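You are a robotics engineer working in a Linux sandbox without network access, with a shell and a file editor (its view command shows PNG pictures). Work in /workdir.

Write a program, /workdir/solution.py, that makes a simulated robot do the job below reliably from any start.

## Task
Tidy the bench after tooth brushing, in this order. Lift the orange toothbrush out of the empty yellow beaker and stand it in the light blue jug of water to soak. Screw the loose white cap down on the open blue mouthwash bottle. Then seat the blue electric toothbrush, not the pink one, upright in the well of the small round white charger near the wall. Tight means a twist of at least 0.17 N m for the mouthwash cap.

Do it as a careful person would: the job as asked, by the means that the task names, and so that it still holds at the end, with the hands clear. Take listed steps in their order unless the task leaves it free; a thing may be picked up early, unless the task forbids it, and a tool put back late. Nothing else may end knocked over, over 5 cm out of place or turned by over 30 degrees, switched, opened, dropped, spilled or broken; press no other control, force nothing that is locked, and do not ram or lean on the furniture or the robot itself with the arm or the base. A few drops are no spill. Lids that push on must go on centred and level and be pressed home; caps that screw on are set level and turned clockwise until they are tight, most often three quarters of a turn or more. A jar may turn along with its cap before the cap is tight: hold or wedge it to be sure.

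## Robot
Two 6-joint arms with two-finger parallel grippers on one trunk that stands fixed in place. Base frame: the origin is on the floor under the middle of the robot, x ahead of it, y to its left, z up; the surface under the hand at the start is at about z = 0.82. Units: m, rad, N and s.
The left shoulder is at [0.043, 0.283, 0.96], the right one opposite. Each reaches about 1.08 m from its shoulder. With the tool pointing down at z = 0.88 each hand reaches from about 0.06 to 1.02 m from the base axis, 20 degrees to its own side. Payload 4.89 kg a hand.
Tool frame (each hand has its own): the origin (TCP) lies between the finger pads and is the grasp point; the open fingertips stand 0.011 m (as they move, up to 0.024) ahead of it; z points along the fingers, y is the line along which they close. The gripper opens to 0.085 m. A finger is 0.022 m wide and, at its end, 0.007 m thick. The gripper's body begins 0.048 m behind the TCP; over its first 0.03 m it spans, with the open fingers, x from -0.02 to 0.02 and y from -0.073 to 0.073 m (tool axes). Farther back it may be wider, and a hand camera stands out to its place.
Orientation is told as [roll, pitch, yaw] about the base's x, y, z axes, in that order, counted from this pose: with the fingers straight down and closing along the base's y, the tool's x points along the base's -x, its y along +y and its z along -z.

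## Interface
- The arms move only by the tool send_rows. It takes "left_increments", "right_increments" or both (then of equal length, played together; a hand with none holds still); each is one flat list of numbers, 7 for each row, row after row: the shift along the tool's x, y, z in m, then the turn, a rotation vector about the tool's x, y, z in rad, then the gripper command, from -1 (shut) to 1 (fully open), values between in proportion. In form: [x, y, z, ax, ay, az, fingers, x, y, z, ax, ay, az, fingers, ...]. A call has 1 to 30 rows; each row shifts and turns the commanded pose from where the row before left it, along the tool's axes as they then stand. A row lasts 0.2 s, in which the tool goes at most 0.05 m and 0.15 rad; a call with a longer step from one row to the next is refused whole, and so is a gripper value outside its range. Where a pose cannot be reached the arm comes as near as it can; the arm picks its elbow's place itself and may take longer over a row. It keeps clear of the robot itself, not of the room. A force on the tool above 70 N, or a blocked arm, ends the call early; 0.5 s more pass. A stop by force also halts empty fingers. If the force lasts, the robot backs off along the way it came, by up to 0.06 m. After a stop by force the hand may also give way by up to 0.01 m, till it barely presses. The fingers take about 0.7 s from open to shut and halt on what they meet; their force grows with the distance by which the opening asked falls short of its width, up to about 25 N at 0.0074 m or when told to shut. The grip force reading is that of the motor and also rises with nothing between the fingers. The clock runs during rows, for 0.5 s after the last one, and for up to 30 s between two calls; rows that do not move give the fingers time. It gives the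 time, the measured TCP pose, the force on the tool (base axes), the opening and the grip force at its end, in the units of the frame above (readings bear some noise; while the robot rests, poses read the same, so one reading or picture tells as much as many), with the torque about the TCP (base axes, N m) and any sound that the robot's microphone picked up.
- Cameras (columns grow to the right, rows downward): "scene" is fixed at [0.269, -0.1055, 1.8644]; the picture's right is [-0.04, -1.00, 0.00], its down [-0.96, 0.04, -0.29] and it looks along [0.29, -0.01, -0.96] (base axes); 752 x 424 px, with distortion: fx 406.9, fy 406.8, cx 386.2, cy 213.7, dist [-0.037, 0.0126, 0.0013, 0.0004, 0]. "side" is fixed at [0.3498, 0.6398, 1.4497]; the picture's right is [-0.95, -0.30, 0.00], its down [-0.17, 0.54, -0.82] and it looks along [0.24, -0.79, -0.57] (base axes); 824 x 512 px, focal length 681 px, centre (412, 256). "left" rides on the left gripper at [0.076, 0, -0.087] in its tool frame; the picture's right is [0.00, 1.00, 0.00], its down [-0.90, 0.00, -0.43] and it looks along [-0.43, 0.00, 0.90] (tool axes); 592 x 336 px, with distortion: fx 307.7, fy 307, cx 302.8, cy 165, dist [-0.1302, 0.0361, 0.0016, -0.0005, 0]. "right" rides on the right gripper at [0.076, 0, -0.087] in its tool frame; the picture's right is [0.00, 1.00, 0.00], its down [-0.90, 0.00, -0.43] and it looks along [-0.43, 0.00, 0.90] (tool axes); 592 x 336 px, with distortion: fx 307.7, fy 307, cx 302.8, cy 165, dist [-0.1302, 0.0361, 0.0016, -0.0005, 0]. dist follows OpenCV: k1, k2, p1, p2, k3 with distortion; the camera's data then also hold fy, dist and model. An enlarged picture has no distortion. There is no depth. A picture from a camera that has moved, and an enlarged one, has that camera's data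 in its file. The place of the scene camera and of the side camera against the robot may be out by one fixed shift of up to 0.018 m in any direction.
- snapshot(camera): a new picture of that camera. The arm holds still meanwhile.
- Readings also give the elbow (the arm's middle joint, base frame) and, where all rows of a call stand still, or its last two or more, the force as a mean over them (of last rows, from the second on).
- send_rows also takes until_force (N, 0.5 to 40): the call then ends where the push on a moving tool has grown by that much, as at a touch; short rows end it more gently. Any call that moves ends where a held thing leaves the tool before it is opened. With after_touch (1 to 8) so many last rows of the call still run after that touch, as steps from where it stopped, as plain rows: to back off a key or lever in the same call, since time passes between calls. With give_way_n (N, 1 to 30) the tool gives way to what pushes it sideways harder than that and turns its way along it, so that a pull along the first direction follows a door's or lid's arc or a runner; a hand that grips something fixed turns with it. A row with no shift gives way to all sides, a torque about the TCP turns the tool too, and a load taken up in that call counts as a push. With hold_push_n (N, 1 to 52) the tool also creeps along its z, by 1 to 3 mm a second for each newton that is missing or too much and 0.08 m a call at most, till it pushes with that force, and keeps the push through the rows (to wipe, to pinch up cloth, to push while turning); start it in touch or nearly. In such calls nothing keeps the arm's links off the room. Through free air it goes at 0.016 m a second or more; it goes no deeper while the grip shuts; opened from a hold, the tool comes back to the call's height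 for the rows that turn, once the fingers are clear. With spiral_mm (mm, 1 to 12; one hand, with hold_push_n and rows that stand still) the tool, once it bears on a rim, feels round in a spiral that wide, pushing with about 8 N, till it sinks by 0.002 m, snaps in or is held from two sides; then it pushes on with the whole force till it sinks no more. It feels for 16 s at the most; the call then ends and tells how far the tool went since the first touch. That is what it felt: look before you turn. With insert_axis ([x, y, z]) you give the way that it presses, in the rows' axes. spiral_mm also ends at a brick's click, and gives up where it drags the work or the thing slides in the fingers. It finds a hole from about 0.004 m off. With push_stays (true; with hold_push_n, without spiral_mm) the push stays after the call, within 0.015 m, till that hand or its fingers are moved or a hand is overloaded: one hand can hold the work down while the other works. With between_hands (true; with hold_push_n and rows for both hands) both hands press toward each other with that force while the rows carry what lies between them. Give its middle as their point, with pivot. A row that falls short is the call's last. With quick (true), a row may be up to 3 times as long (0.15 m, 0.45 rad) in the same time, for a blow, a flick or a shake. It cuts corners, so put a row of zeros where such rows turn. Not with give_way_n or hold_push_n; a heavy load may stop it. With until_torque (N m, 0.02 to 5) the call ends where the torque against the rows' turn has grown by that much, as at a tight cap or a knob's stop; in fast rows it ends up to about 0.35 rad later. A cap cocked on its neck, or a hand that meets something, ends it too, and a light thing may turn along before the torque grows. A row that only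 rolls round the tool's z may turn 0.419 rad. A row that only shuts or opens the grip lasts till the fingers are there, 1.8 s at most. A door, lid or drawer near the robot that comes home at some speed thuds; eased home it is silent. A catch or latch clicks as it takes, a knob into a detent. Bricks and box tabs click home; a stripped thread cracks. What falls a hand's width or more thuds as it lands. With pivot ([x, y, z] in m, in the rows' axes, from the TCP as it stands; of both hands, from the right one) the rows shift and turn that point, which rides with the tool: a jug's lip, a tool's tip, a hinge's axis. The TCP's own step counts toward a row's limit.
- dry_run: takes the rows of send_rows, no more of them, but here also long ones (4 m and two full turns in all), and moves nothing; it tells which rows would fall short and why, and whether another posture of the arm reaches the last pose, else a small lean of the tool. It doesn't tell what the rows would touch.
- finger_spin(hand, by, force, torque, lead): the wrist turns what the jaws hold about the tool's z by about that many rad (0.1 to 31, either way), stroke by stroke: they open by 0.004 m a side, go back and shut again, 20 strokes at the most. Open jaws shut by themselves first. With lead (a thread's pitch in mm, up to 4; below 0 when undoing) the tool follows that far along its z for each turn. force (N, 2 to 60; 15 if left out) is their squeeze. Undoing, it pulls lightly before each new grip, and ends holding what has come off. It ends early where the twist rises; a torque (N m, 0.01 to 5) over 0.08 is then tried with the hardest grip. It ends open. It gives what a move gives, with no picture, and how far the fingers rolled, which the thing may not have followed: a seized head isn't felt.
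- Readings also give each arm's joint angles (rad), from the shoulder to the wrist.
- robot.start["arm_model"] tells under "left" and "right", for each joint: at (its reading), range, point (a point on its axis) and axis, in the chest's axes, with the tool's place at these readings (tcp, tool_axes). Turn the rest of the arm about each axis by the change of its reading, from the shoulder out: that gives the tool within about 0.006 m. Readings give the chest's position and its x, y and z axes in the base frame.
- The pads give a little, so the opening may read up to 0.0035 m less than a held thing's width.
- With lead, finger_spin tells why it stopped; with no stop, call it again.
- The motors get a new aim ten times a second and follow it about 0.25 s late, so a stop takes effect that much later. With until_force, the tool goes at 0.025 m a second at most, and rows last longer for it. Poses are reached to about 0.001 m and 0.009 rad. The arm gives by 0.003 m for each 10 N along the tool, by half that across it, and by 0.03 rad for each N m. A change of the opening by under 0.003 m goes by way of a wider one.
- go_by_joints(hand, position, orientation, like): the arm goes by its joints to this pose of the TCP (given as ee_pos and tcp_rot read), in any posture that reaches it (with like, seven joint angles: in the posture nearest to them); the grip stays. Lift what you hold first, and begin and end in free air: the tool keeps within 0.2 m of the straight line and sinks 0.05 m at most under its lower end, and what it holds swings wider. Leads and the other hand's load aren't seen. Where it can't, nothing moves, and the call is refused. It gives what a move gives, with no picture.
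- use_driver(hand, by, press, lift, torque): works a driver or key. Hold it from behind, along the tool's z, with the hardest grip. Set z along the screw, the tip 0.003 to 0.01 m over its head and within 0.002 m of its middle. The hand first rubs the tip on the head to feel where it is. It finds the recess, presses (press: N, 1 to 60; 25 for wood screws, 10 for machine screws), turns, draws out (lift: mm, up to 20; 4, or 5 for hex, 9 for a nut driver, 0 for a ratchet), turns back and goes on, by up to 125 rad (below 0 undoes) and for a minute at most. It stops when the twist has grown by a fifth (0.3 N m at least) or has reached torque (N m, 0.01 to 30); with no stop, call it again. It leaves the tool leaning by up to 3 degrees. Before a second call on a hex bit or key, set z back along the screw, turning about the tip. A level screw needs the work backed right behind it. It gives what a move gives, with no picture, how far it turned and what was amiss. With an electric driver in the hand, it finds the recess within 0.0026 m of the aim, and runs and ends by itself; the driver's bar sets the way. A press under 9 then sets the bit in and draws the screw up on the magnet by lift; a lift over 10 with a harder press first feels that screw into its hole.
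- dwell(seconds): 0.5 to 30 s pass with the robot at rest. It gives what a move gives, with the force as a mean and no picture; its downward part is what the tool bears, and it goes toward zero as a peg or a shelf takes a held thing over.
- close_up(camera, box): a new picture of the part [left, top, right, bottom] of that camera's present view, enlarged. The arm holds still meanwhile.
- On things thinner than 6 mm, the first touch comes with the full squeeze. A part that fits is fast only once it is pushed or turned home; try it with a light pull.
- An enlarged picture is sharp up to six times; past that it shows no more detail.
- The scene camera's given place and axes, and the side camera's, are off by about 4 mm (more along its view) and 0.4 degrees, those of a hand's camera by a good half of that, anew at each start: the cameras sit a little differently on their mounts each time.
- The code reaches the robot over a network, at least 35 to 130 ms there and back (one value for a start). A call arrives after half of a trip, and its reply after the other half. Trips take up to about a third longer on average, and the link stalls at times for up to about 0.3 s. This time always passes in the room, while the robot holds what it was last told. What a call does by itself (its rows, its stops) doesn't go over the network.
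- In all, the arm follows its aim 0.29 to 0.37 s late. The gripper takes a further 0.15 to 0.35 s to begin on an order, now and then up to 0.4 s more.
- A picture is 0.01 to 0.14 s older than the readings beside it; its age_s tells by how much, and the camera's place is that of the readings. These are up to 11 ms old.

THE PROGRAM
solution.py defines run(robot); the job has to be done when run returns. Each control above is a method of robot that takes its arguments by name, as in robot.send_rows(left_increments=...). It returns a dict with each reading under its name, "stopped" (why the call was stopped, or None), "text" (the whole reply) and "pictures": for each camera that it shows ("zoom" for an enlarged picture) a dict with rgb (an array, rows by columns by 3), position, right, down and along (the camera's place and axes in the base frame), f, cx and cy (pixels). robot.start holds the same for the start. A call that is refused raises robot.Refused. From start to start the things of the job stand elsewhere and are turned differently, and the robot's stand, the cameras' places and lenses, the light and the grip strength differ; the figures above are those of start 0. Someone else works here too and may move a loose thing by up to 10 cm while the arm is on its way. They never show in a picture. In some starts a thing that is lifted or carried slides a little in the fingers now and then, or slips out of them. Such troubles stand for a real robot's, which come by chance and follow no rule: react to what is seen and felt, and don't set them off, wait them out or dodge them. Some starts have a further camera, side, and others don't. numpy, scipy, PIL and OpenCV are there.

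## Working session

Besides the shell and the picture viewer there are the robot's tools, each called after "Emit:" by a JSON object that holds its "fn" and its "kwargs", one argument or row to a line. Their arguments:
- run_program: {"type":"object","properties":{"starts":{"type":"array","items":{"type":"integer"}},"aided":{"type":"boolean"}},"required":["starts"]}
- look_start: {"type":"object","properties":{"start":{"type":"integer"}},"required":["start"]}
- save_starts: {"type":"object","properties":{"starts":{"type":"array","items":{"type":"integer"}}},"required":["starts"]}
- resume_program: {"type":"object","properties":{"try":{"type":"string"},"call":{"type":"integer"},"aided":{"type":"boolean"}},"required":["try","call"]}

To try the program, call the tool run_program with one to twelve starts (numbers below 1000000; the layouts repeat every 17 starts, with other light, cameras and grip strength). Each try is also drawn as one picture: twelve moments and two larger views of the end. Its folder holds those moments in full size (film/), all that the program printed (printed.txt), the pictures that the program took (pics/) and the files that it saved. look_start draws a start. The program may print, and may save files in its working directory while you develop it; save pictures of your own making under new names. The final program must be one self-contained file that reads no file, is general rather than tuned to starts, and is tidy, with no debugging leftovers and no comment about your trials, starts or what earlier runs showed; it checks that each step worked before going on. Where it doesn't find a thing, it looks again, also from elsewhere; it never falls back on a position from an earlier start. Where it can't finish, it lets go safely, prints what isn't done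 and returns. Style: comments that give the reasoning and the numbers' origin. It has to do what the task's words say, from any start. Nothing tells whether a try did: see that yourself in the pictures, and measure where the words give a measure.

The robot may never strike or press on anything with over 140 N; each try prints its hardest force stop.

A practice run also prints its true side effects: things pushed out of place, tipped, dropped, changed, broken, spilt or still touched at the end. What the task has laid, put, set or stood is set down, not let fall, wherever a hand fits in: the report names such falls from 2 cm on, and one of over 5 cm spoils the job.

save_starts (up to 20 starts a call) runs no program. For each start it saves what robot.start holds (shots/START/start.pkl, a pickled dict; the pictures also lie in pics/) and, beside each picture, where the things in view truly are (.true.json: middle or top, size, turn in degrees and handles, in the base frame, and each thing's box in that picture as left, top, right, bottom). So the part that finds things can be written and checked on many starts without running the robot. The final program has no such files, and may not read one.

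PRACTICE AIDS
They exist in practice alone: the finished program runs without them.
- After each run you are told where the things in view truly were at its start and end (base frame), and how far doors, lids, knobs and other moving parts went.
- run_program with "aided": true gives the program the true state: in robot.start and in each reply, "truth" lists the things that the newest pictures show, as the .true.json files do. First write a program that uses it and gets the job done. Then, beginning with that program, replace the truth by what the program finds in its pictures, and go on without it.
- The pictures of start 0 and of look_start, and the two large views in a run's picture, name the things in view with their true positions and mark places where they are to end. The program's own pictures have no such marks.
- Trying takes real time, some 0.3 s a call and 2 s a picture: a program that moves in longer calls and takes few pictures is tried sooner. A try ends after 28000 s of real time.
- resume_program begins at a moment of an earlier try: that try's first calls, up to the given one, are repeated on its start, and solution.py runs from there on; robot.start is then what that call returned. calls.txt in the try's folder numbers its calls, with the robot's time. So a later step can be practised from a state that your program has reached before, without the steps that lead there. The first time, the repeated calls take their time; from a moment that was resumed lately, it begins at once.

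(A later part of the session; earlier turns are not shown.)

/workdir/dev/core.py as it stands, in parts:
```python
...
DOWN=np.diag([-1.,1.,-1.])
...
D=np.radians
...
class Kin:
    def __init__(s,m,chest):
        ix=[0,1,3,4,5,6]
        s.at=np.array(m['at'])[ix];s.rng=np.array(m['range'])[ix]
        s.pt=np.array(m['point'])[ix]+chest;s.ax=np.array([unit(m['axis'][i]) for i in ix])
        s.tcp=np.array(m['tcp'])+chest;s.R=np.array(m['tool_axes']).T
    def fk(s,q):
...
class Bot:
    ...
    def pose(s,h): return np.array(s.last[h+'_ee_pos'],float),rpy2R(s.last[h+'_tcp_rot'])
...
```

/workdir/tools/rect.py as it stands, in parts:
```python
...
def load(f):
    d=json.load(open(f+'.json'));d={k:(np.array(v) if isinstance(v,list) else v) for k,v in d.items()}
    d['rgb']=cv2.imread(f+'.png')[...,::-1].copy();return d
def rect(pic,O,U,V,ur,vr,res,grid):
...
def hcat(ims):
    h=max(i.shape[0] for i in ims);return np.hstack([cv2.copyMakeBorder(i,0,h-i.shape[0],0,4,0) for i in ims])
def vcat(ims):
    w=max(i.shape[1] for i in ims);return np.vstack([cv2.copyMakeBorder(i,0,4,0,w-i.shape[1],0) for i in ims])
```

View /workdir/runs/005_start4/film.png

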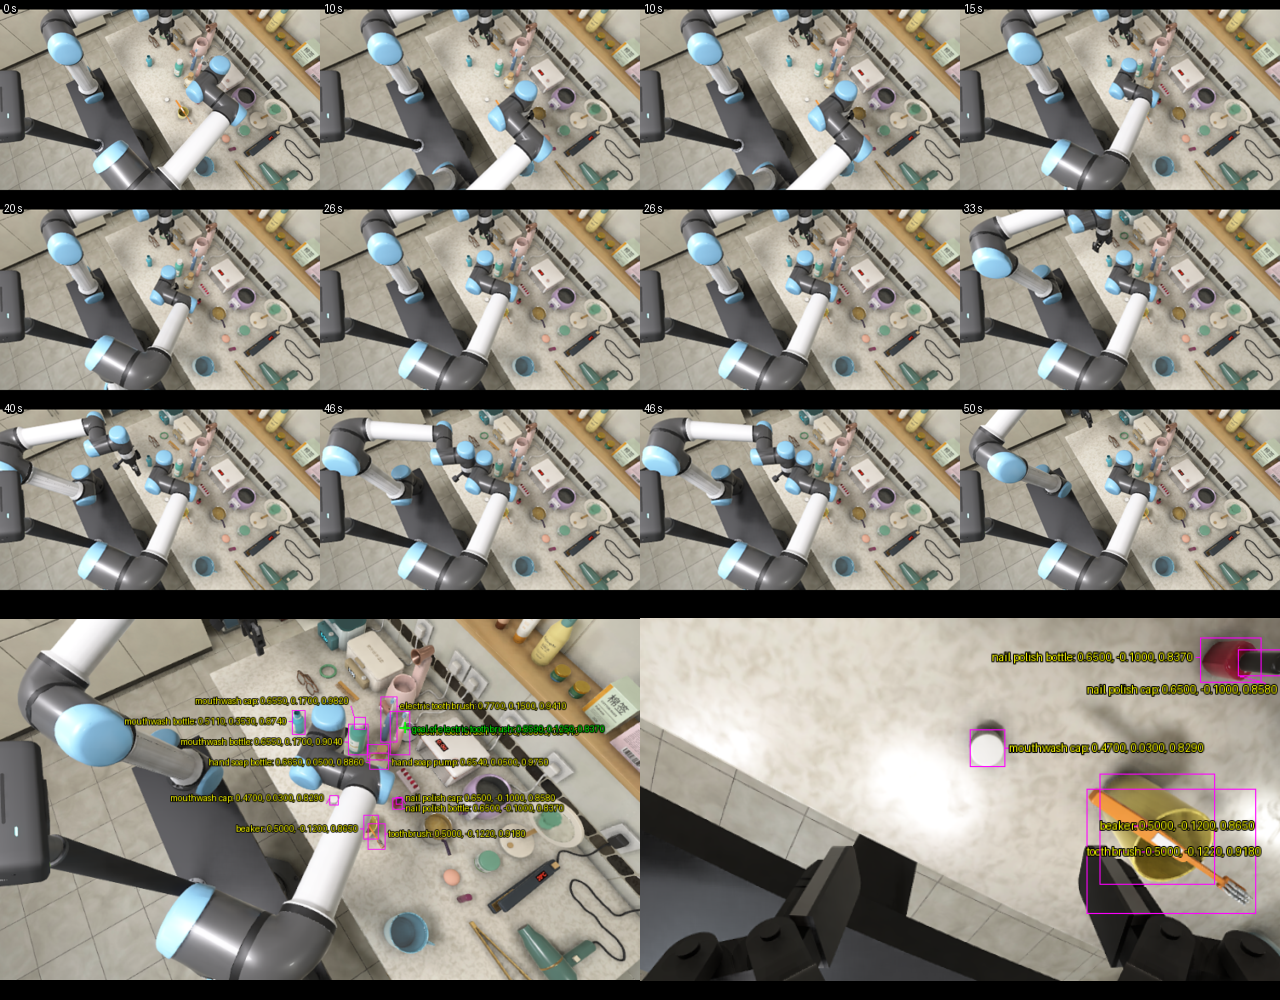

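```bash
cd /workdir
cat > dev/kin.py <<'E'
import numpy as np
from scipy.spatial.transform import Rotation
UP=np.array([0,0,1.]);DOWN=np.diag([-1.,1.,-1.]);D=np.radians
def unit(v):
    v=np.asarray(v,float);return v/np.linalg.norm(v,axis=-1,keepdims=True)
def turn(axis,angle):
    return Rotation.from_rotvec(np.multiply.outer(angle,np.asarray(axis,float))).as_matrix()
def angle_about(axis,a,b):
    dot=lambda u,v:np.sum(u*v,-1)
    return np.arctan2(dot(np.cross(a,b),axis),dot(a,b)-dot(a,axis)*dot(b,axis))
def beads(a,b,r,gap=None):
    n=max(2,int(np.linalg.norm(np.subtract(b,a))/(gap or 0.7*r))+2)
    return np.c_[np.linspace(a,b,n),np.full(n,r)]
def hand_balls(w):
    tip=np.interp(w,[.03,.04,.06,.085],[.024,.023,.019,.011]);h=w/2
    B=[beads([0,0,-.125],[0,0,-.2],.042),beads([-.044,0,-.098],[-.044,0,-.106],.024),beads([.081,0,-.098],[.081,0,-.098],.021),beads([.04,0,-.12],[.07,0,-.105],.008),
       beads([0,-.022,-.072],[0,.022,-.072],.026)]
    for s in(1,-1):
        for x in(-.005,.005): B.append(beads([x,s*(h+.006),tip-.006],[x,s*(h+.007),tip-.036],.008,.008))
        for x in(-.006,.006):
            B+=[beads([x,s*(h+.007),tip-.046],[x,s*(h+.022),tip-.05],.011),beads([x,s*(h+.022),tip-.05],[x,s*.058,tip-.092],.012),beads([x,s*(h+.007),tip-.046],[x,s*.012,-.07],.012,.015)]
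    return np.vstack(B)
class Kin:
    def __init__(s,m,chest):
        ix=[0,1,3,4,5,6]
        s.at=np.array(m['at'])[ix];s.rng=np.array(m['range'])[ix]
        s.pt=p=np.array(m['point'])[ix]+chest;s.ax=a=unit(np.array(m['axis'])[ix])
        s.tcp=np.array(m['tcp'])+chest;s.R=Rotation.from_matrix(np.array(m['tool_axes']).T).as_matrix()
        s.wrist=w=p[4]+a[4]*((p[5]-p[4])@a[4])
        inner=p[2]+a[1]*((p[1]-p[2])@a[1])
        past=lambda a,b,d:b+unit(b-a)*d
        s.balls={1:np.vstack([beads(p[1],inner,.062),beads(inner,p[2],.062)]),2:np.vstack([beads(p[2],p[3],.046),beads(p[3],past(p[4],p[3],.015),.046)]),3:np.vstack([beads(p[3],p[4],.044),beads(p[4],past(w,p[4],.02),.046)]),4:np.vstack([beads(p[4],w,.044),beads(p[5],past(p[5],w,.02),.046)])}
    def fk(s,q):
        q=np.atleast_2d(q);R=np.tile(np.eye(3),(len(q),1,1));t=np.zeros((len(q),3));balls=[]
        for i in range(6):
            r=turn(s.ax[i],q[:,i]-s.at[i]);t=t+np.einsum('nij,nj->ni',R,s.pt[i]-r@s.pt[i]);R=R@r
            if i in s.balls: balls.append(place(s.balls[i],t,R))
        return R@s.tcp+t,R@s.R,np.concatenate(balls,1)
    def ik(s,p,R,flip=1):
        p=np.atleast_2d(p);R=np.reshape(R,(-1,3,3))@s.R.T;pt,ax=s.pt,s.ax;n=ax[1]
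        W=p+R@(s.wrist-s.tcp)-pt[0]
        flat=lambda v,a:v-np.multiply.outer(v@a,a)
        with np.errstate(invalid='ignore'):
            off=n@(s.wrist-pt[0]);side=np.sign(angle_about(ax[0],n,s.wrist-pt[0]))
            d0=angle_about(ax[0],n,W)-side*np.arccos(off/np.linalg.norm(flat(W,ax[0]),axis=1))
            bad=np.isnan(d0);back=turn(ax[0],-np.nan_to_num(d0));W=np.einsum('nij,nj->ni',back,W)+pt[0];R=back@R
            a6=R@ax[5];pitch=angle_about(n,np.cross(n,ax[5]),flip*np.cross(n,a6));T=turn(n,pitch)
            V=flat(W-T@(s.wrist-pt[4])-pt[1],n);up,fore=flat(pt[2]-pt[1],n),flat(pt[4]-pt[2],n)
            l1,l2=np.linalg.norm(up),np.linalg.norm(fore);bend=angle_about(n,up,fore)
            d2=np.sign(bend)*np.arccos((np.sum(V*V,1)-l1*l1-l2*l2)/(2*l1*l2))-bend
        bad|=np.isnan(d2);d2=np.nan_to_num(d2)
        d1=angle_about(n,up+turn(n,d2)@fore,V)
        R=T.transpose(0,2,1)@R;d4=angle_about(ax[4],ax[5],R@ax[5])
        d5=angle_about(ax[5],ax[4],turn(ax[4],-d4)@R@ax[4])
        q=s.at+np.c_[d0,d1,d2*np.sign(n@ax[2]),(pitch-d1-d2)*np.sign(n@ax[3]),d4,d5]
        mid=s.rng.mean(1);q=(q-mid+np.pi)%(2*np.pi)-np.pi+mid
        q[bad]=np.nan
        return q
def place(balls,p,R):
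    P=np.einsum('nij,kj->nki',R,balls[:,:3])+p[:,None]
    return np.concatenate([P,np.broadcast_to(balls[:,3:],P.shape[:2]+(1,))],2)
def gap_to_posts(balls,posts):
    posts=np.array(posts);b=balls[...,None,:]
    side=np.hypot(b[...,0]-posts[:,0],b[...,1]-posts[:,1])-posts[:,2];top=b[...,2]-posts[:,3]
    return (np.where((side>0)&(top>0),np.hypot(side,top),np.maximum(side,top))-b[...,3]).min((-1,-2))
def aim(head,dip,cam_up):
    R=turn(UP,head)@turn([0,1,0],dip-np.pi/2)@DOWN
    return R@turn(UP,np.pi) if cam_up else R
E
cat > /tmp/a.py <<'E'
import sys,pickle;sys.path.insert(0,'dev')
from kin import *
np.set_printoptions(precision=2,suppress=True,linewidth=200)
d=pickle.load(open('shots/0/start.pkl','rb'));K={h:Kin(d['arm_model'][h],np.array(d['chest position'])) for h in('left','right')}
for k in K.values():
    q=k.at+np.random.uniform(-.6,.6,(5,6));p,R,_=k.fk(q);print(abs(k.ik(p,R)-q).max(),abs(k.fk(k.ik(p,R,-1))[0]-p).max())
k=K['left']
def posts(s,skip=()):
    P={'green':[(.605,.22,.03,.965),(.605,.22,.02,.991)],'soap':[(.615,.1,.032,.945),(.615,.1,.018,.985),(.585,.1,.01,.985)],'pink':[(.72,.135,.015,.975),(.716,.135,.011,1.063)],'blue':[(.72,.2,.015,.975),(.716,.2,.011,1.063)],
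     'st':[(.86,.305,.056,.935),(.93,.305,.025,1.08),(.905,.305,.025,1.08)],'lamp':[(x,y,.04,.925) for x in(.81,.85,.89) for y in(-.03,.03,.085)],'uv':[(x,y,.05,.92) for x in(.86,.92) for y in(.45,.5,.55,.6,.7)],
     'beaker':[(.45,-.07,.035,.92),(.45,-.02,.01,.92),(.45,.01,.01,.92)],'cap':[(.42,.08,.015,.838)],'gl':[(.6,y,.027,.861) for y in(.52,.57,.62)],'table':[(0.6,0,5,.82)]}
    return np.array([p for n in P if n not in skip for p in P[n]])+[s[0],s[1],0,0]
def scan(P,z,dip,up,flip,posts,w,heads,ahead=.008):
    R=np.array([aim(D(h),D(dip),up) for h in heads]);p=np.array([[P[0]-ahead*np.cos(D(h)),P[1]-ahead*np.sin(D(h)),z] for h in heads])
    q=k.ik(p,R,flip);ok=(np.minimum(q-k.rng[:,0],k.rng[:,1]-q)>.08).all(1)&(abs(np.sin(q[:,4]))>.25)&(q[:,2]>.25)
    b=np.concatenate([k.fk(np.nan_to_num(q))[2],place(hand_balls(w),p,R)],1)
    g=gap_to_posts(b,posts)
    return ' '.join('%3d'%(x*1e3) if o else '  .' for x,o in zip(g,ok))
if __name__=='__main__':
  heads=np.arange(-130,31,10);print(' '*27+' '.join('%3d'%(h//10) for h in heads))
  for up,flip in((1,1),(1,-1),(0,1)):
    print('camup',up,'flip',flip)
    for s in((0,0),(.05,-.05)):
      print(' ebrush',('%5.2f'*4)%(*s,.72,.2),scan(np.add((.72,.2),s),.953,22,up,flip,posts(s,['blue']),.05,heads))
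      for c in((.81,.176),(.875,.175),(.92,.169),(.976,.135)):
        print(' charg ',('%5.2f'*4)%(*s,*c),scan(np.add(c,s),.967,22,up,flip,posts(s,['blue']),.05,heads))
    for s,c in(((0,0),(.536,.096)),((-.05,0),(.304,.132)),((0,0),(.35,.037)),((0,0),(.602,.3)),((0,0),(.528,.195)),((-.05,.05),(.31,.36)),((0,0),(.42,.22)),((.05,.05),(.48,.423))):
        print(' bottle',('%5.2f'*4)%(*s,*c),scan(np.add(c,s),.874,20 if up else 26,up,flip,posts(s),.062,heads))
E
python3 /tmp/a.py
```

```text
6.752147112321083e-05 nan
9.519679075276066e-05 nan
                           -13 -12 -11 -10  -9  -8  -7  -6  -5  -4  -3  -2  -1   0   1   2   3
camup 1 flip 1
 ebrush  0.00 0.00 0.72 0.20  -6   4  21  34  27  17   5  -4 -10  -7 -17   .   .   . -18  -9 -19
 charg   0.00 0.00 0.81 0.18   .   . -23   0   3   8  21  30  22  12   2   .   .   . -31 -46 -56
 charg   0.00 0.00 0.88 0.17   .   .   . -61 -39 -16   1   2   8  21  -3   .   .   .   . -55 -44
 charg   0.00 0.00 0.92 0.17   .   .   .   . -60 -61 -37 -14   3   6  14   .   .   .   . -39 -31
 charg   0.00 0.00 0.98 0.14   .   .   .   .   . -53 -56 -44 -15  13  31   .   .   . -51 -40 -21
 ebrush  0.05-0.05 0.72 0.20   .   4  21  34  27  17   5  -4 -10  -7 -17   .   .   . -18  -9 -19
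 charg   0.05-0.05 0.81 0.18   .   .   .   0   3   8  21  30  22  12   2   .   .   . -34 -49 -54
 charg   0.05-0.05 0.88 0.17   .   .   .   . -39 -16   1   2   8  21   1   .   .   . -44 -52 -47
 charg   0.05-0.05 0.92 0.17   .   .   .   .   . -61 -37 -14   3   6  15   .   .   . -45 -39 -33
 charg   0.05-0.05 0.98 0.14   .   .   .   .   .   . -56 -44 -15  13   .   .   .   . -52 -39   .
 bottle  0.00 0.00 0.54 0.10 -49 -73 -53 -28  -6  -6  -5  -3 -14 -19   .   .   . -19 -14  -4 -19
 bottle -0.05 0.00 0.30 0.13  22  22  22  22   .   .   .   .   .   .   .   .  -9  10  22  22  22
 bottle  0.00 0.00 0.35 0.04  16  22  22  22  22  22  -3   .   .   .   . -19 -14  -4  18  22  22
 bottle  0.00 0.00 0.60 0.30  16  22  22  22  22  22  22  22  21   2 -11 -18   .   .   . -19 -24
 bottle  0.00 0.00 0.53 0.20 -33 -40 -32 -23 -15  -5   5   5   2 -12 -18   .   .   . -18 -13  -1
 bottle -0.05 0.05 0.31 0.36  22  22  22  22  22  22  22  22   .   .   .   .   .   .   .   .   .
 bottle  0.00 0.00 0.42 0.22  22  22  22  22  22  22  22   .   .   .   .   .   .   . -16  -7  12
 bottle  0.05 0.05 0.48 0.42  -7   9  22  22  22  22  22  22  22  22  22  22  -2   .   .   .   .
camup 1 flip -1
 ebrush  0.00 0.00 0.72 0.20   .   . -16  -3  20   .   5  -4 -10  -7 -17 -33 -42 -33 -18  -9 -19
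 charg   0.00 0.00 0.81 0.18   .   .   .   .   .   .  21  30  22  12   2 -10 -13  -9 -18 -30 -28
 charg   0.00 0.00 0.88 0.17   .   .   .   .   .   .   .   2   8  21  28  29  10 -16 -44 -39 -11
 charg   0.00 0.00 0.92 0.17   .   .   .   .   .   .   .   .   3   6  15  28  11 -21 -45 -18   .
 charg   0.00 0.00 0.98 0.14   .   .   .   .   .   .   .   .   .  13  35  32 -11 -43   .   .   .
 ebrush  0.05-0.05 0.72 0.20   .   .   .   .  27   .   5  -4 -10  -7 -17 -33 -42 -33 -18  -9 -19
 charg   0.05-0.05 0.81 0.18   .   .   .   .   .   .  21  30  22  12   2 -10 -13  -9 -18 -30 -28
 charg   0.05-0.05 0.88 0.17   .   .   .   .   .   .   .   .   8  21  28  29  10 -16 -44 -39   .
 charg   0.05-0.05 0.92 0.17   .   .   .   .   .   .   .   .   .   6  15  28  11 -21   .   .   .
 charg   0.05-0.05 0.98 0.14   .   .   .   .   .   .   .   .   .   .   .   .   .   .   .   .   .
 bottle  0.00 0.00 0.54 0.10 -49 -73   .   .  -6  -6  -5   0   5  11  18  22  11   4   1   1 -19
 bottle -0.05 0.00 0.30 0.13   .   . -10  -6  -2   0   .   .   .   .  22  22  22  22  22  22  22
 bottle  0.00 0.00 0.35 0.04   .   .   8  22  22  22  22  22  22  22  22  22  22  22  22  22  22
 bottle  0.00 0.00 0.60 0.30 -35 -17 -14 -10   .   .   3  22  21  15  10   6   4   5  -5 -16 -24
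 bottle  0.00 0.00 0.53 0.20 -33 -40 -33   .   .  -5   5   5   7  11  16  21  22  22  22  22  22
 bottle -0.05 0.05 0.31 0.36   .   .   .   .   .   .   .   .   .   .   .   .   .   .   .   .   .
 bottle  0.00 0.00 0.42 0.22 -41   .   .   .   .   7  22  22  22  22  22  22  22  22  22  22  22
 bottle  0.05 0.05 0.48 0.42   .   . -22 -18 -16   .   .   .  18  22  22  22  22  22  22  22  22
camup 0 flip 1
 ebrush  0.00 0.00 0.72 0.20 -19  -1  20  34  27  17   5  -4 -10  -7 -17 -32 -38 -32 -18  -9 -19
 charg   0.00 0.00 0.81 0.18   .   . -27 -27 -26  -4  17  30  22  12   2 -11 -14 -17 -31 -46 -56
 charg   0.00 0.00 0.88 0.17   .   .   . -61 -39 -27 -27 -24  -2  19  -3 -38 -64 -50 -44 -54 -44
 charg   0.00 0.00 0.92 0.17   .   .   .   . -60 -61 -37 -27 -27 -11  11 -17 -34 -21 -45 -39 -31
 charg   0.00 0.00 0.98 0.14   .   .   .   .   . -53 -56 -44 -15  11  28  22 -13 -48 -51 -40 -21
 ebrush  0.05-0.05 0.72 0.20   .  -1  20  34  27  17   5  -4 -10  -7 -17 -32 -38 -32 -18  -9 -19
 charg   0.05-0.05 0.81 0.18   .   .   . -27 -26  -4  17  30  22  12   2 -10 -15 -20 -34 -49 -54
 charg   0.05-0.05 0.88 0.17   .   .   .   . -39 -27 -27 -24  -2  19   1 -35 -64 -51 -44 -52 -47
 charg   0.05-0.05 0.92 0.17   .   .   .   .   . -61 -37 -27 -27 -11  11 -14 -34 -21 -45 -39 -33
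 charg   0.05-0.05 0.98 0.14   .   .   .   .   .   . -56 -44 -15  11  27  24 -11 -47 -52 -39   .
 bottle  0.00 0.00 0.54 0.10 -48 -69 -53 -29  -6  -6  -5   0   3   3   3   3   3 -11 -14  -4 -18
 bottle -0.05 0.00 0.30 0.13   3   3   3   3   .   .   .   .   .   .   .   .   3   3   3   3   3
 bottle  0.00 0.00 0.35 0.04   3   3   3   3   3   3   3   3   3   3   3   3   3   3   3   3   3
 bottle  0.00 0.00 0.60 0.30   3   3   3   3   3   3   3   3   3   3   3   3   3   3  -7 -17 -24
 bottle  0.00 0.00 0.53 0.20 -34 -39 -33 -24 -16  -6   3   3   3   3   3   3   3   3   3   3   3
 bottle -0.05 0.05 0.31 0.36   .   .   .   .   .   .   .   .   .   .   .   .   .   .   .   .   .
 bottle  0.00 0.00 0.42 0.22   3   3   3   3   3   3   3   .   .   .   .   .   .   3   3   3   3
 bottle  0.05 0.05 0.48 0.42   .   3   3   3   3   3   3   3   3   3   3   3   3   3   3   3   3
```

```bash
cd /workdir; cp /tmp/a.py tools/scan.py; cat > /tmp/b.py <<'E'
import sys;sys.path.insert(0,'tools')
from scan import *
heads=np.arange(-130,31,10);print(' '*27+' '.join('%3d'%(h//10) for h in heads))
for up,flip,dip in((0,1,35),(0,1,42),(1,1,28)):
    print('camup',up,'flip',flip,dip)
    for s in((-.05,.05),(.05,-.05)):
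      print(' ebrush',('%5.2f'*4)%(*s,.72,.2),scan(np.add((.72,.2),s),.957,dip,up,flip,posts(s,['blue']),.05,heads))
      for c in((.81,.176),(.875,.175),(.92,.169),(.976,.135)):
        print(' charg ',('%5.2f'*4)%(*s,*c),scan(np.add(c,s),.972,dip,up,flip,posts(s,['blue']),.04,heads))
E
python3 /tmp/b.py; cat > /tmp/c.py <<'E'
import sys;sys.path.insert(0,'tools')
from rect import *
P='runs/003_start9/pics/'
a=rect(load(P+'042_left'),[0.91,0,0],[0,-1,0],Z,(-.42,.12),(.8,1.12),.0008,.02)
b=rect(load('shots/11/pics/000_side'),[0,0.305,0],[-1,0,0],Z,(-1.02,-.74),(.8,1.12),.0008,.02)
c=rect(load(P+'030_left'),[0,0,0.92],[0,-1,0],[1,0,0],(-.42,.12),(.72,1.08),.0008,.02)
d=rect(load('shots/1/pics/000_side'),[0.05,-0.05,0.92],[0,-1,0],[1,0,0],(-.42,.12),(.72-.1,1.08-.1),.0008,.02)
cv2.imwrite('out/a.png',vcat([hcat([a,b]),hcat([c,d])]))
E
python3 /tmp/c.py
```

```text
6.568285112451555e-05 nan
4.8869595647094144e-05 nan
                           -13 -12 -11 -10  -9  -8  -7  -6  -5  -4  -3  -2  -1   0   1   2   3
camup 0 flip 1 35
 ebrush -0.05 0.05 0.72 0.20  -9   0  21  35  27  19  12   0  -5   0  -3 -22 -32 -22  -4 -10 -17
 charg  -0.05 0.05 0.81 0.18 -55 -50 -25   0   5  11  27  34  26  14   1  -8  -5  -8 -26 -42 -38
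 charg  -0.05 0.05 0.88 0.17   .   . -55 -59 -40 -18   2   5  12  23  -1 -21 -24 -17 -35 -32 -10
 charg  -0.05 0.05 0.92 0.17   .   .   . -53 -55 -56 -37 -16   5   7  16  -5 -13  -6 -24 -16 -25
 charg  -0.05 0.05 0.98 0.14   .   .   .   . -23 -40 -40 -38 -15  14  32  16 -15 -47 -51 -38 -19
 ebrush  0.05-0.05 0.72 0.20  -9   0  21  35  27  19  12   0  -5   0  -3 -22 -32 -22  -4 -10 -17
 charg   0.05-0.05 0.81 0.18   .   . -25   0   5  11  27  34  26  14   1  -8  -5  -8 -26 -42 -38
 charg   0.05-0.05 0.88 0.17   .   .   .   . -40 -18   2   5  12  23   7 -18 -24 -21 -35 -32 -10
 charg   0.05-0.05 0.92 0.17   .   .   .   .   . -56 -37 -16   5   7  16   0 -13  -5 -23 -18 -28
 charg   0.05-0.05 0.98 0.14   .   .   .   .   .   .   . -38 -15  14  32  23  -9 -41 -46 -35   .
camup 0 flip 1 42
 ebrush -0.05 0.05 0.72 0.20   6  11  27  35  27  21  13   3   1   6  -3 -22 -23 -22  -3 -11 -19
 charg  -0.05 0.05 0.81 0.18 -38 -37 -21   1  21  24  37  35  24  12   1  -6   0 -11 -28 -46 -41
 charg  -0.05 0.05 0.88 0.17   . -40 -46 -50 -36 -18   1  10  14  23  21  10   8  -3 -15 -14   0
 charg  -0.05 0.05 0.92 0.17   .   . -31 -45 -47 -47 -35 -14   4  14  18  21  16   0 -16 -15 -28
 charg  -0.05 0.05 0.98 0.14   .   .   .   . -12 -27 -27 -17  -3  18  38  11 -16 -45 -42 -30 -12
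 ebrush  0.05-0.05 0.72 0.20   6  11  27  35  27  21  13   3   1   6  -3 -22 -23 -22  -3 -11 -19
 charg   0.05-0.05 0.81 0.18   .   . -21   1  21  24  37  35  24  12   1  -6   0 -11 -28 -46 -41
 charg   0.05-0.05 0.88 0.17   .   .   .   . -37 -18   1  10  14  23  25  10   7  -3 -15 -14   0
 charg   0.05-0.05 0.92 0.17   .   .   .   .   . -47 -35 -14   4  14  18  23  16   3 -13 -15 -26
 charg   0.05-0.05 0.98 0.14   .   .   .   .   .   .   . -17  -3  18  41  20  -9 -39 -46 -28   .
camup 1 flip 1 28
 ebrush -0.05 0.05 0.72 0.20   4  15  29  35  27  18   9   0  -8  -4 -13 -24   .   . -13 -10 -17
 charg  -0.05 0.05 0.81 0.18 -60 -53 -25   0  20  22  32  35  26  16   2 -10   .   . -22 -35 -32
 charg  -0.05 0.05 0.88 0.17   .   . -60 -63 -40 -17   4   4  12  20  -8 -36   .   . -44 -46 -40
 charg  -0.05 0.05 0.92 0.17   .   .   . -57 -60 -61 -38 -15   7   8   8 -17   .   . -35 -29 -26
 charg  -0.05 0.05 0.98 0.14   .   .   .   . -23 -51 -59 -47 -15  13  41   .   .   . -51 -37 -17
 ebrush  0.05-0.05 0.72 0.20   4  15  29  35  27  18   9   0  -8  -4 -13   .   .   . -13 -10 -17
 charg   0.05-0.05 0.81 0.18   .   .   .   0  20  22  32  35  26  16   2   .   .   . -22 -35 -32
 charg   0.05-0.05 0.88 0.17   .   .   .   . -40 -17   4   4  12  24   0   .   .   . -44 -39 -36
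 charg   0.05-0.05 0.92 0.17   .   .   .   .   . -61 -38 -15   7   8  16   .   .   . -35 -28 -27
 charg   0.05-0.05 0.98 0.14   .   .   .   .   .   . -59 -47 -15  13  41   .   .   . -53 -37   .
```

View /workdir/out/a.png

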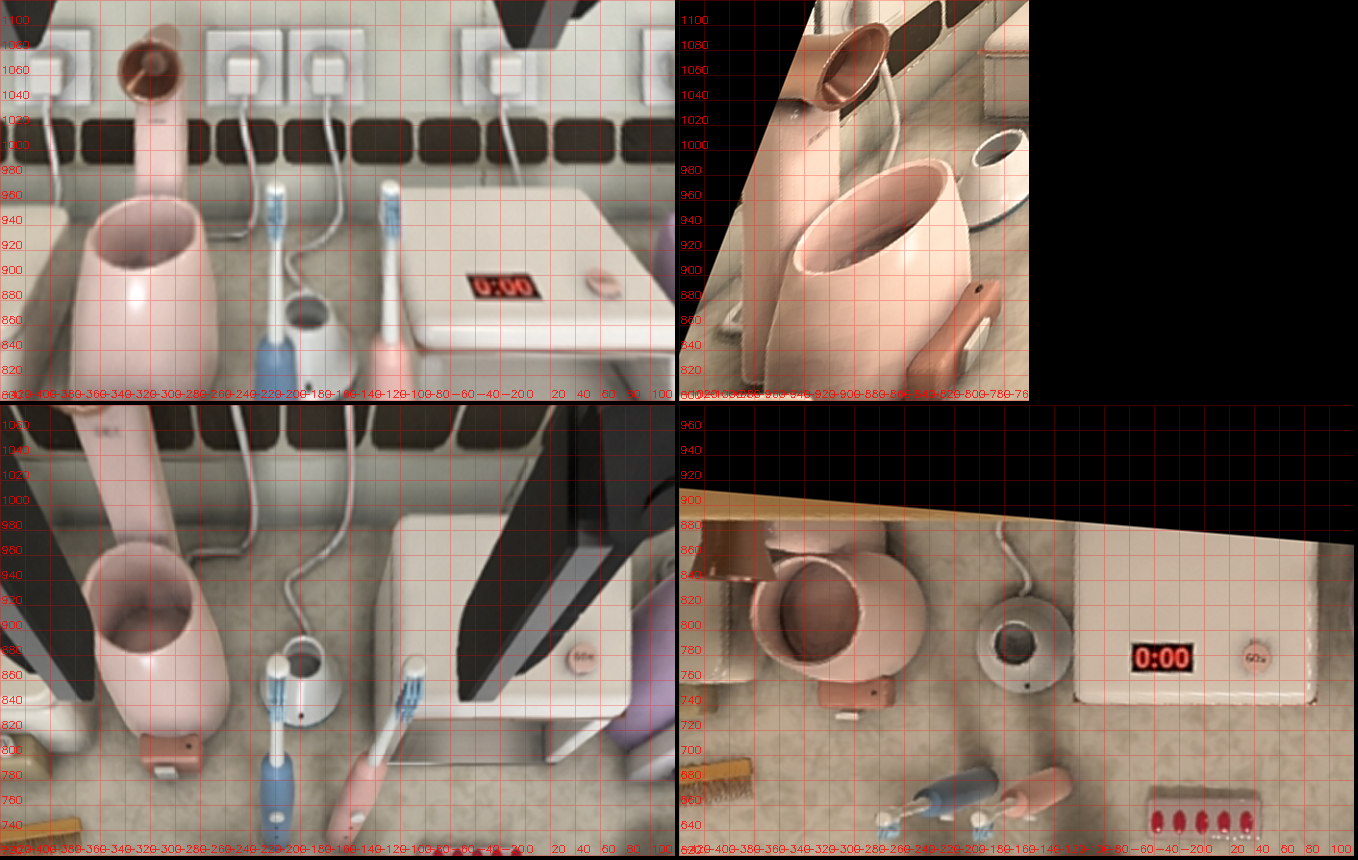

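```bash
cd /workdir; cat > /tmp/b.py <<'E'
import sys;sys.path.insert(0,'tools')
from scan import *
ys=np.arange(0,360,15);print(' '*22,' '.join('%3d'%y for y in ys))
for up,dip,z,ah in((0,26,.874,.008),(0,30,.872,.012),(0,35,.865,.012),(0,35,.858,.012),(0,40,.856,.012),(1,20,.872,.012)):
    A=place(hand_balls(.044),np.array([[-ah,0,z]]),aim(0,D(dip),up)[None])[0]
    B=place(hand_balls(.04),np.tile([0,0,.94],(len(ys),1)),turn(UP,D(ys))@DOWN)
    g=(np.linalg.norm(B[:,:,None,:3]-A[:,:3],axis=-1)-B[:,:,None,3]-A[:,3]).min((1,2))
    print(up,dip,z,ah,'%.3f'%(A[:,2]-A[:,3]).min(),' '.join('%3d'%(x*1e3) for x in g))
heads=np.arange(-130,41,10);print(' '*27+' '.join('%3d'%(h//10) for h in heads))
for s,c in(((0,0),(.536,.096)),((-.05,0),(.304,.132)),((0,0),(.35,.037)),((0,0),(.602,.3)),((0,0),(.528,.195)),((-.05,.05),(.31,.36)),((-.05,0),(.3,.3)),((0,0),(.42,.22)),((.05,.05),(.48,.423)),((0,0),(.5,.03)),((0,0),(.55,.15))):
        print(' bottle',('%5.2f'*4)%(*s,*c),scan(np.add(c,s),.872,32,0,1,posts(s,['table']),.062,heads,.012))
E
python3 /tmp/b.py
```

```text
7.550709481229934e-05 nan
6.047322720204029e-05 nan
                         0  15  30  45  60  75  90 105 120 135 150 165 180 195 210 225 240 255 270 285 300 315 330 345
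0 26 0.874 0.008 0.823  19  16  14  13   5   0   0   0   5  13  14  16  19  16  14  13   5   0   0   0   5  13  14  16
0 30 0.872 0.012 0.830  22  18  16  12   3  -1  -1  -1   3  12  16  18  22  18  16  12   3  -1  -1  -1   3  12  16  18
0 35 0.865 0.012 0.834  25  21  16   6  -2  -8  -8  -8  -2   6  16  21  25  21  16   6  -2  -8  -8  -8  -2   6  16  21
0 35 0.858 0.012 0.827  31  24  17   8   0  -5  -5  -5   0   8  17  24  31  24  17   8   0  -5  -5  -5   0   8  17  24
0 40 0.856 0.012 0.834  24  17  10   2  -7 -13 -13 -13  -7   2  10  17  24  17  10   2  -7 -13 -13 -13  -7   2  10  17
1 20 0.872 0.012 0.840  14  18  21  15   3  -4  -5  -4   3  15  21  21  20  21  21  15   3  -4  -5  -4   3  15  21  18
                           -13 -12 -11 -10  -9  -8  -7  -6  -5  -4  -3  -2  -1   0   1   2   3   4
 bottle  0.00 0.00 0.54 0.10 -48 -63 -52 -29  -6  -5  -2   3   9  15  22  28  13   0  -2   3 -13 -23
 bottle -0.05 0.00 0.30 0.13  59  66  71  73   .   .   .   .   .   .   .   .   .  97  91  86  81  77
 bottle  0.00 0.00 0.35 0.04  17  25  33  33  33  31  30  30  31  34  38  44  49  54  60  66  62  55
 bottle  0.00 0.00 0.60 0.30  22  28  35  39  33  38  38  31  25  19  13   9   6   5  -5 -16 -24 -33
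 bottle  0.00 0.00 0.53 0.20 -34 -40 -32 -23 -15  -5   5   7   9  14  19  25  32  38  45  37  15   0
 bottle -0.05 0.05 0.31 0.36   .   .   .   .   .   .   .   .   .   .   .   .   .   .   .   .   .   .
 bottle -0.05 0.00 0.30 0.30 150 170 197 207 213   .   .   .   .   .   .   .   .   .   .   .   .   .
 bottle  0.00 0.00 0.42 0.22  51  61  74  86  94 103 112   .   .   .   .   .   .  81  73  66  62  60
 bottle  0.05 0.05 0.48 0.42 -15   7  26  42  45  51  58  65  74  83  85  88  93  98 104 110 117 122
 bottle  0.00 0.00 0.50 0.03 -34 -42 -31  -7   4   0  -1  -1  -4 -11 -20 -19 -18 -17 -15 -26 -29 -33
 bottle  0.00 0.00 0.55 0.15 -42 -40 -43 -35 -39 -32 -21 -12  -3   6  14  16  20  18  12  -2  -3   2
```

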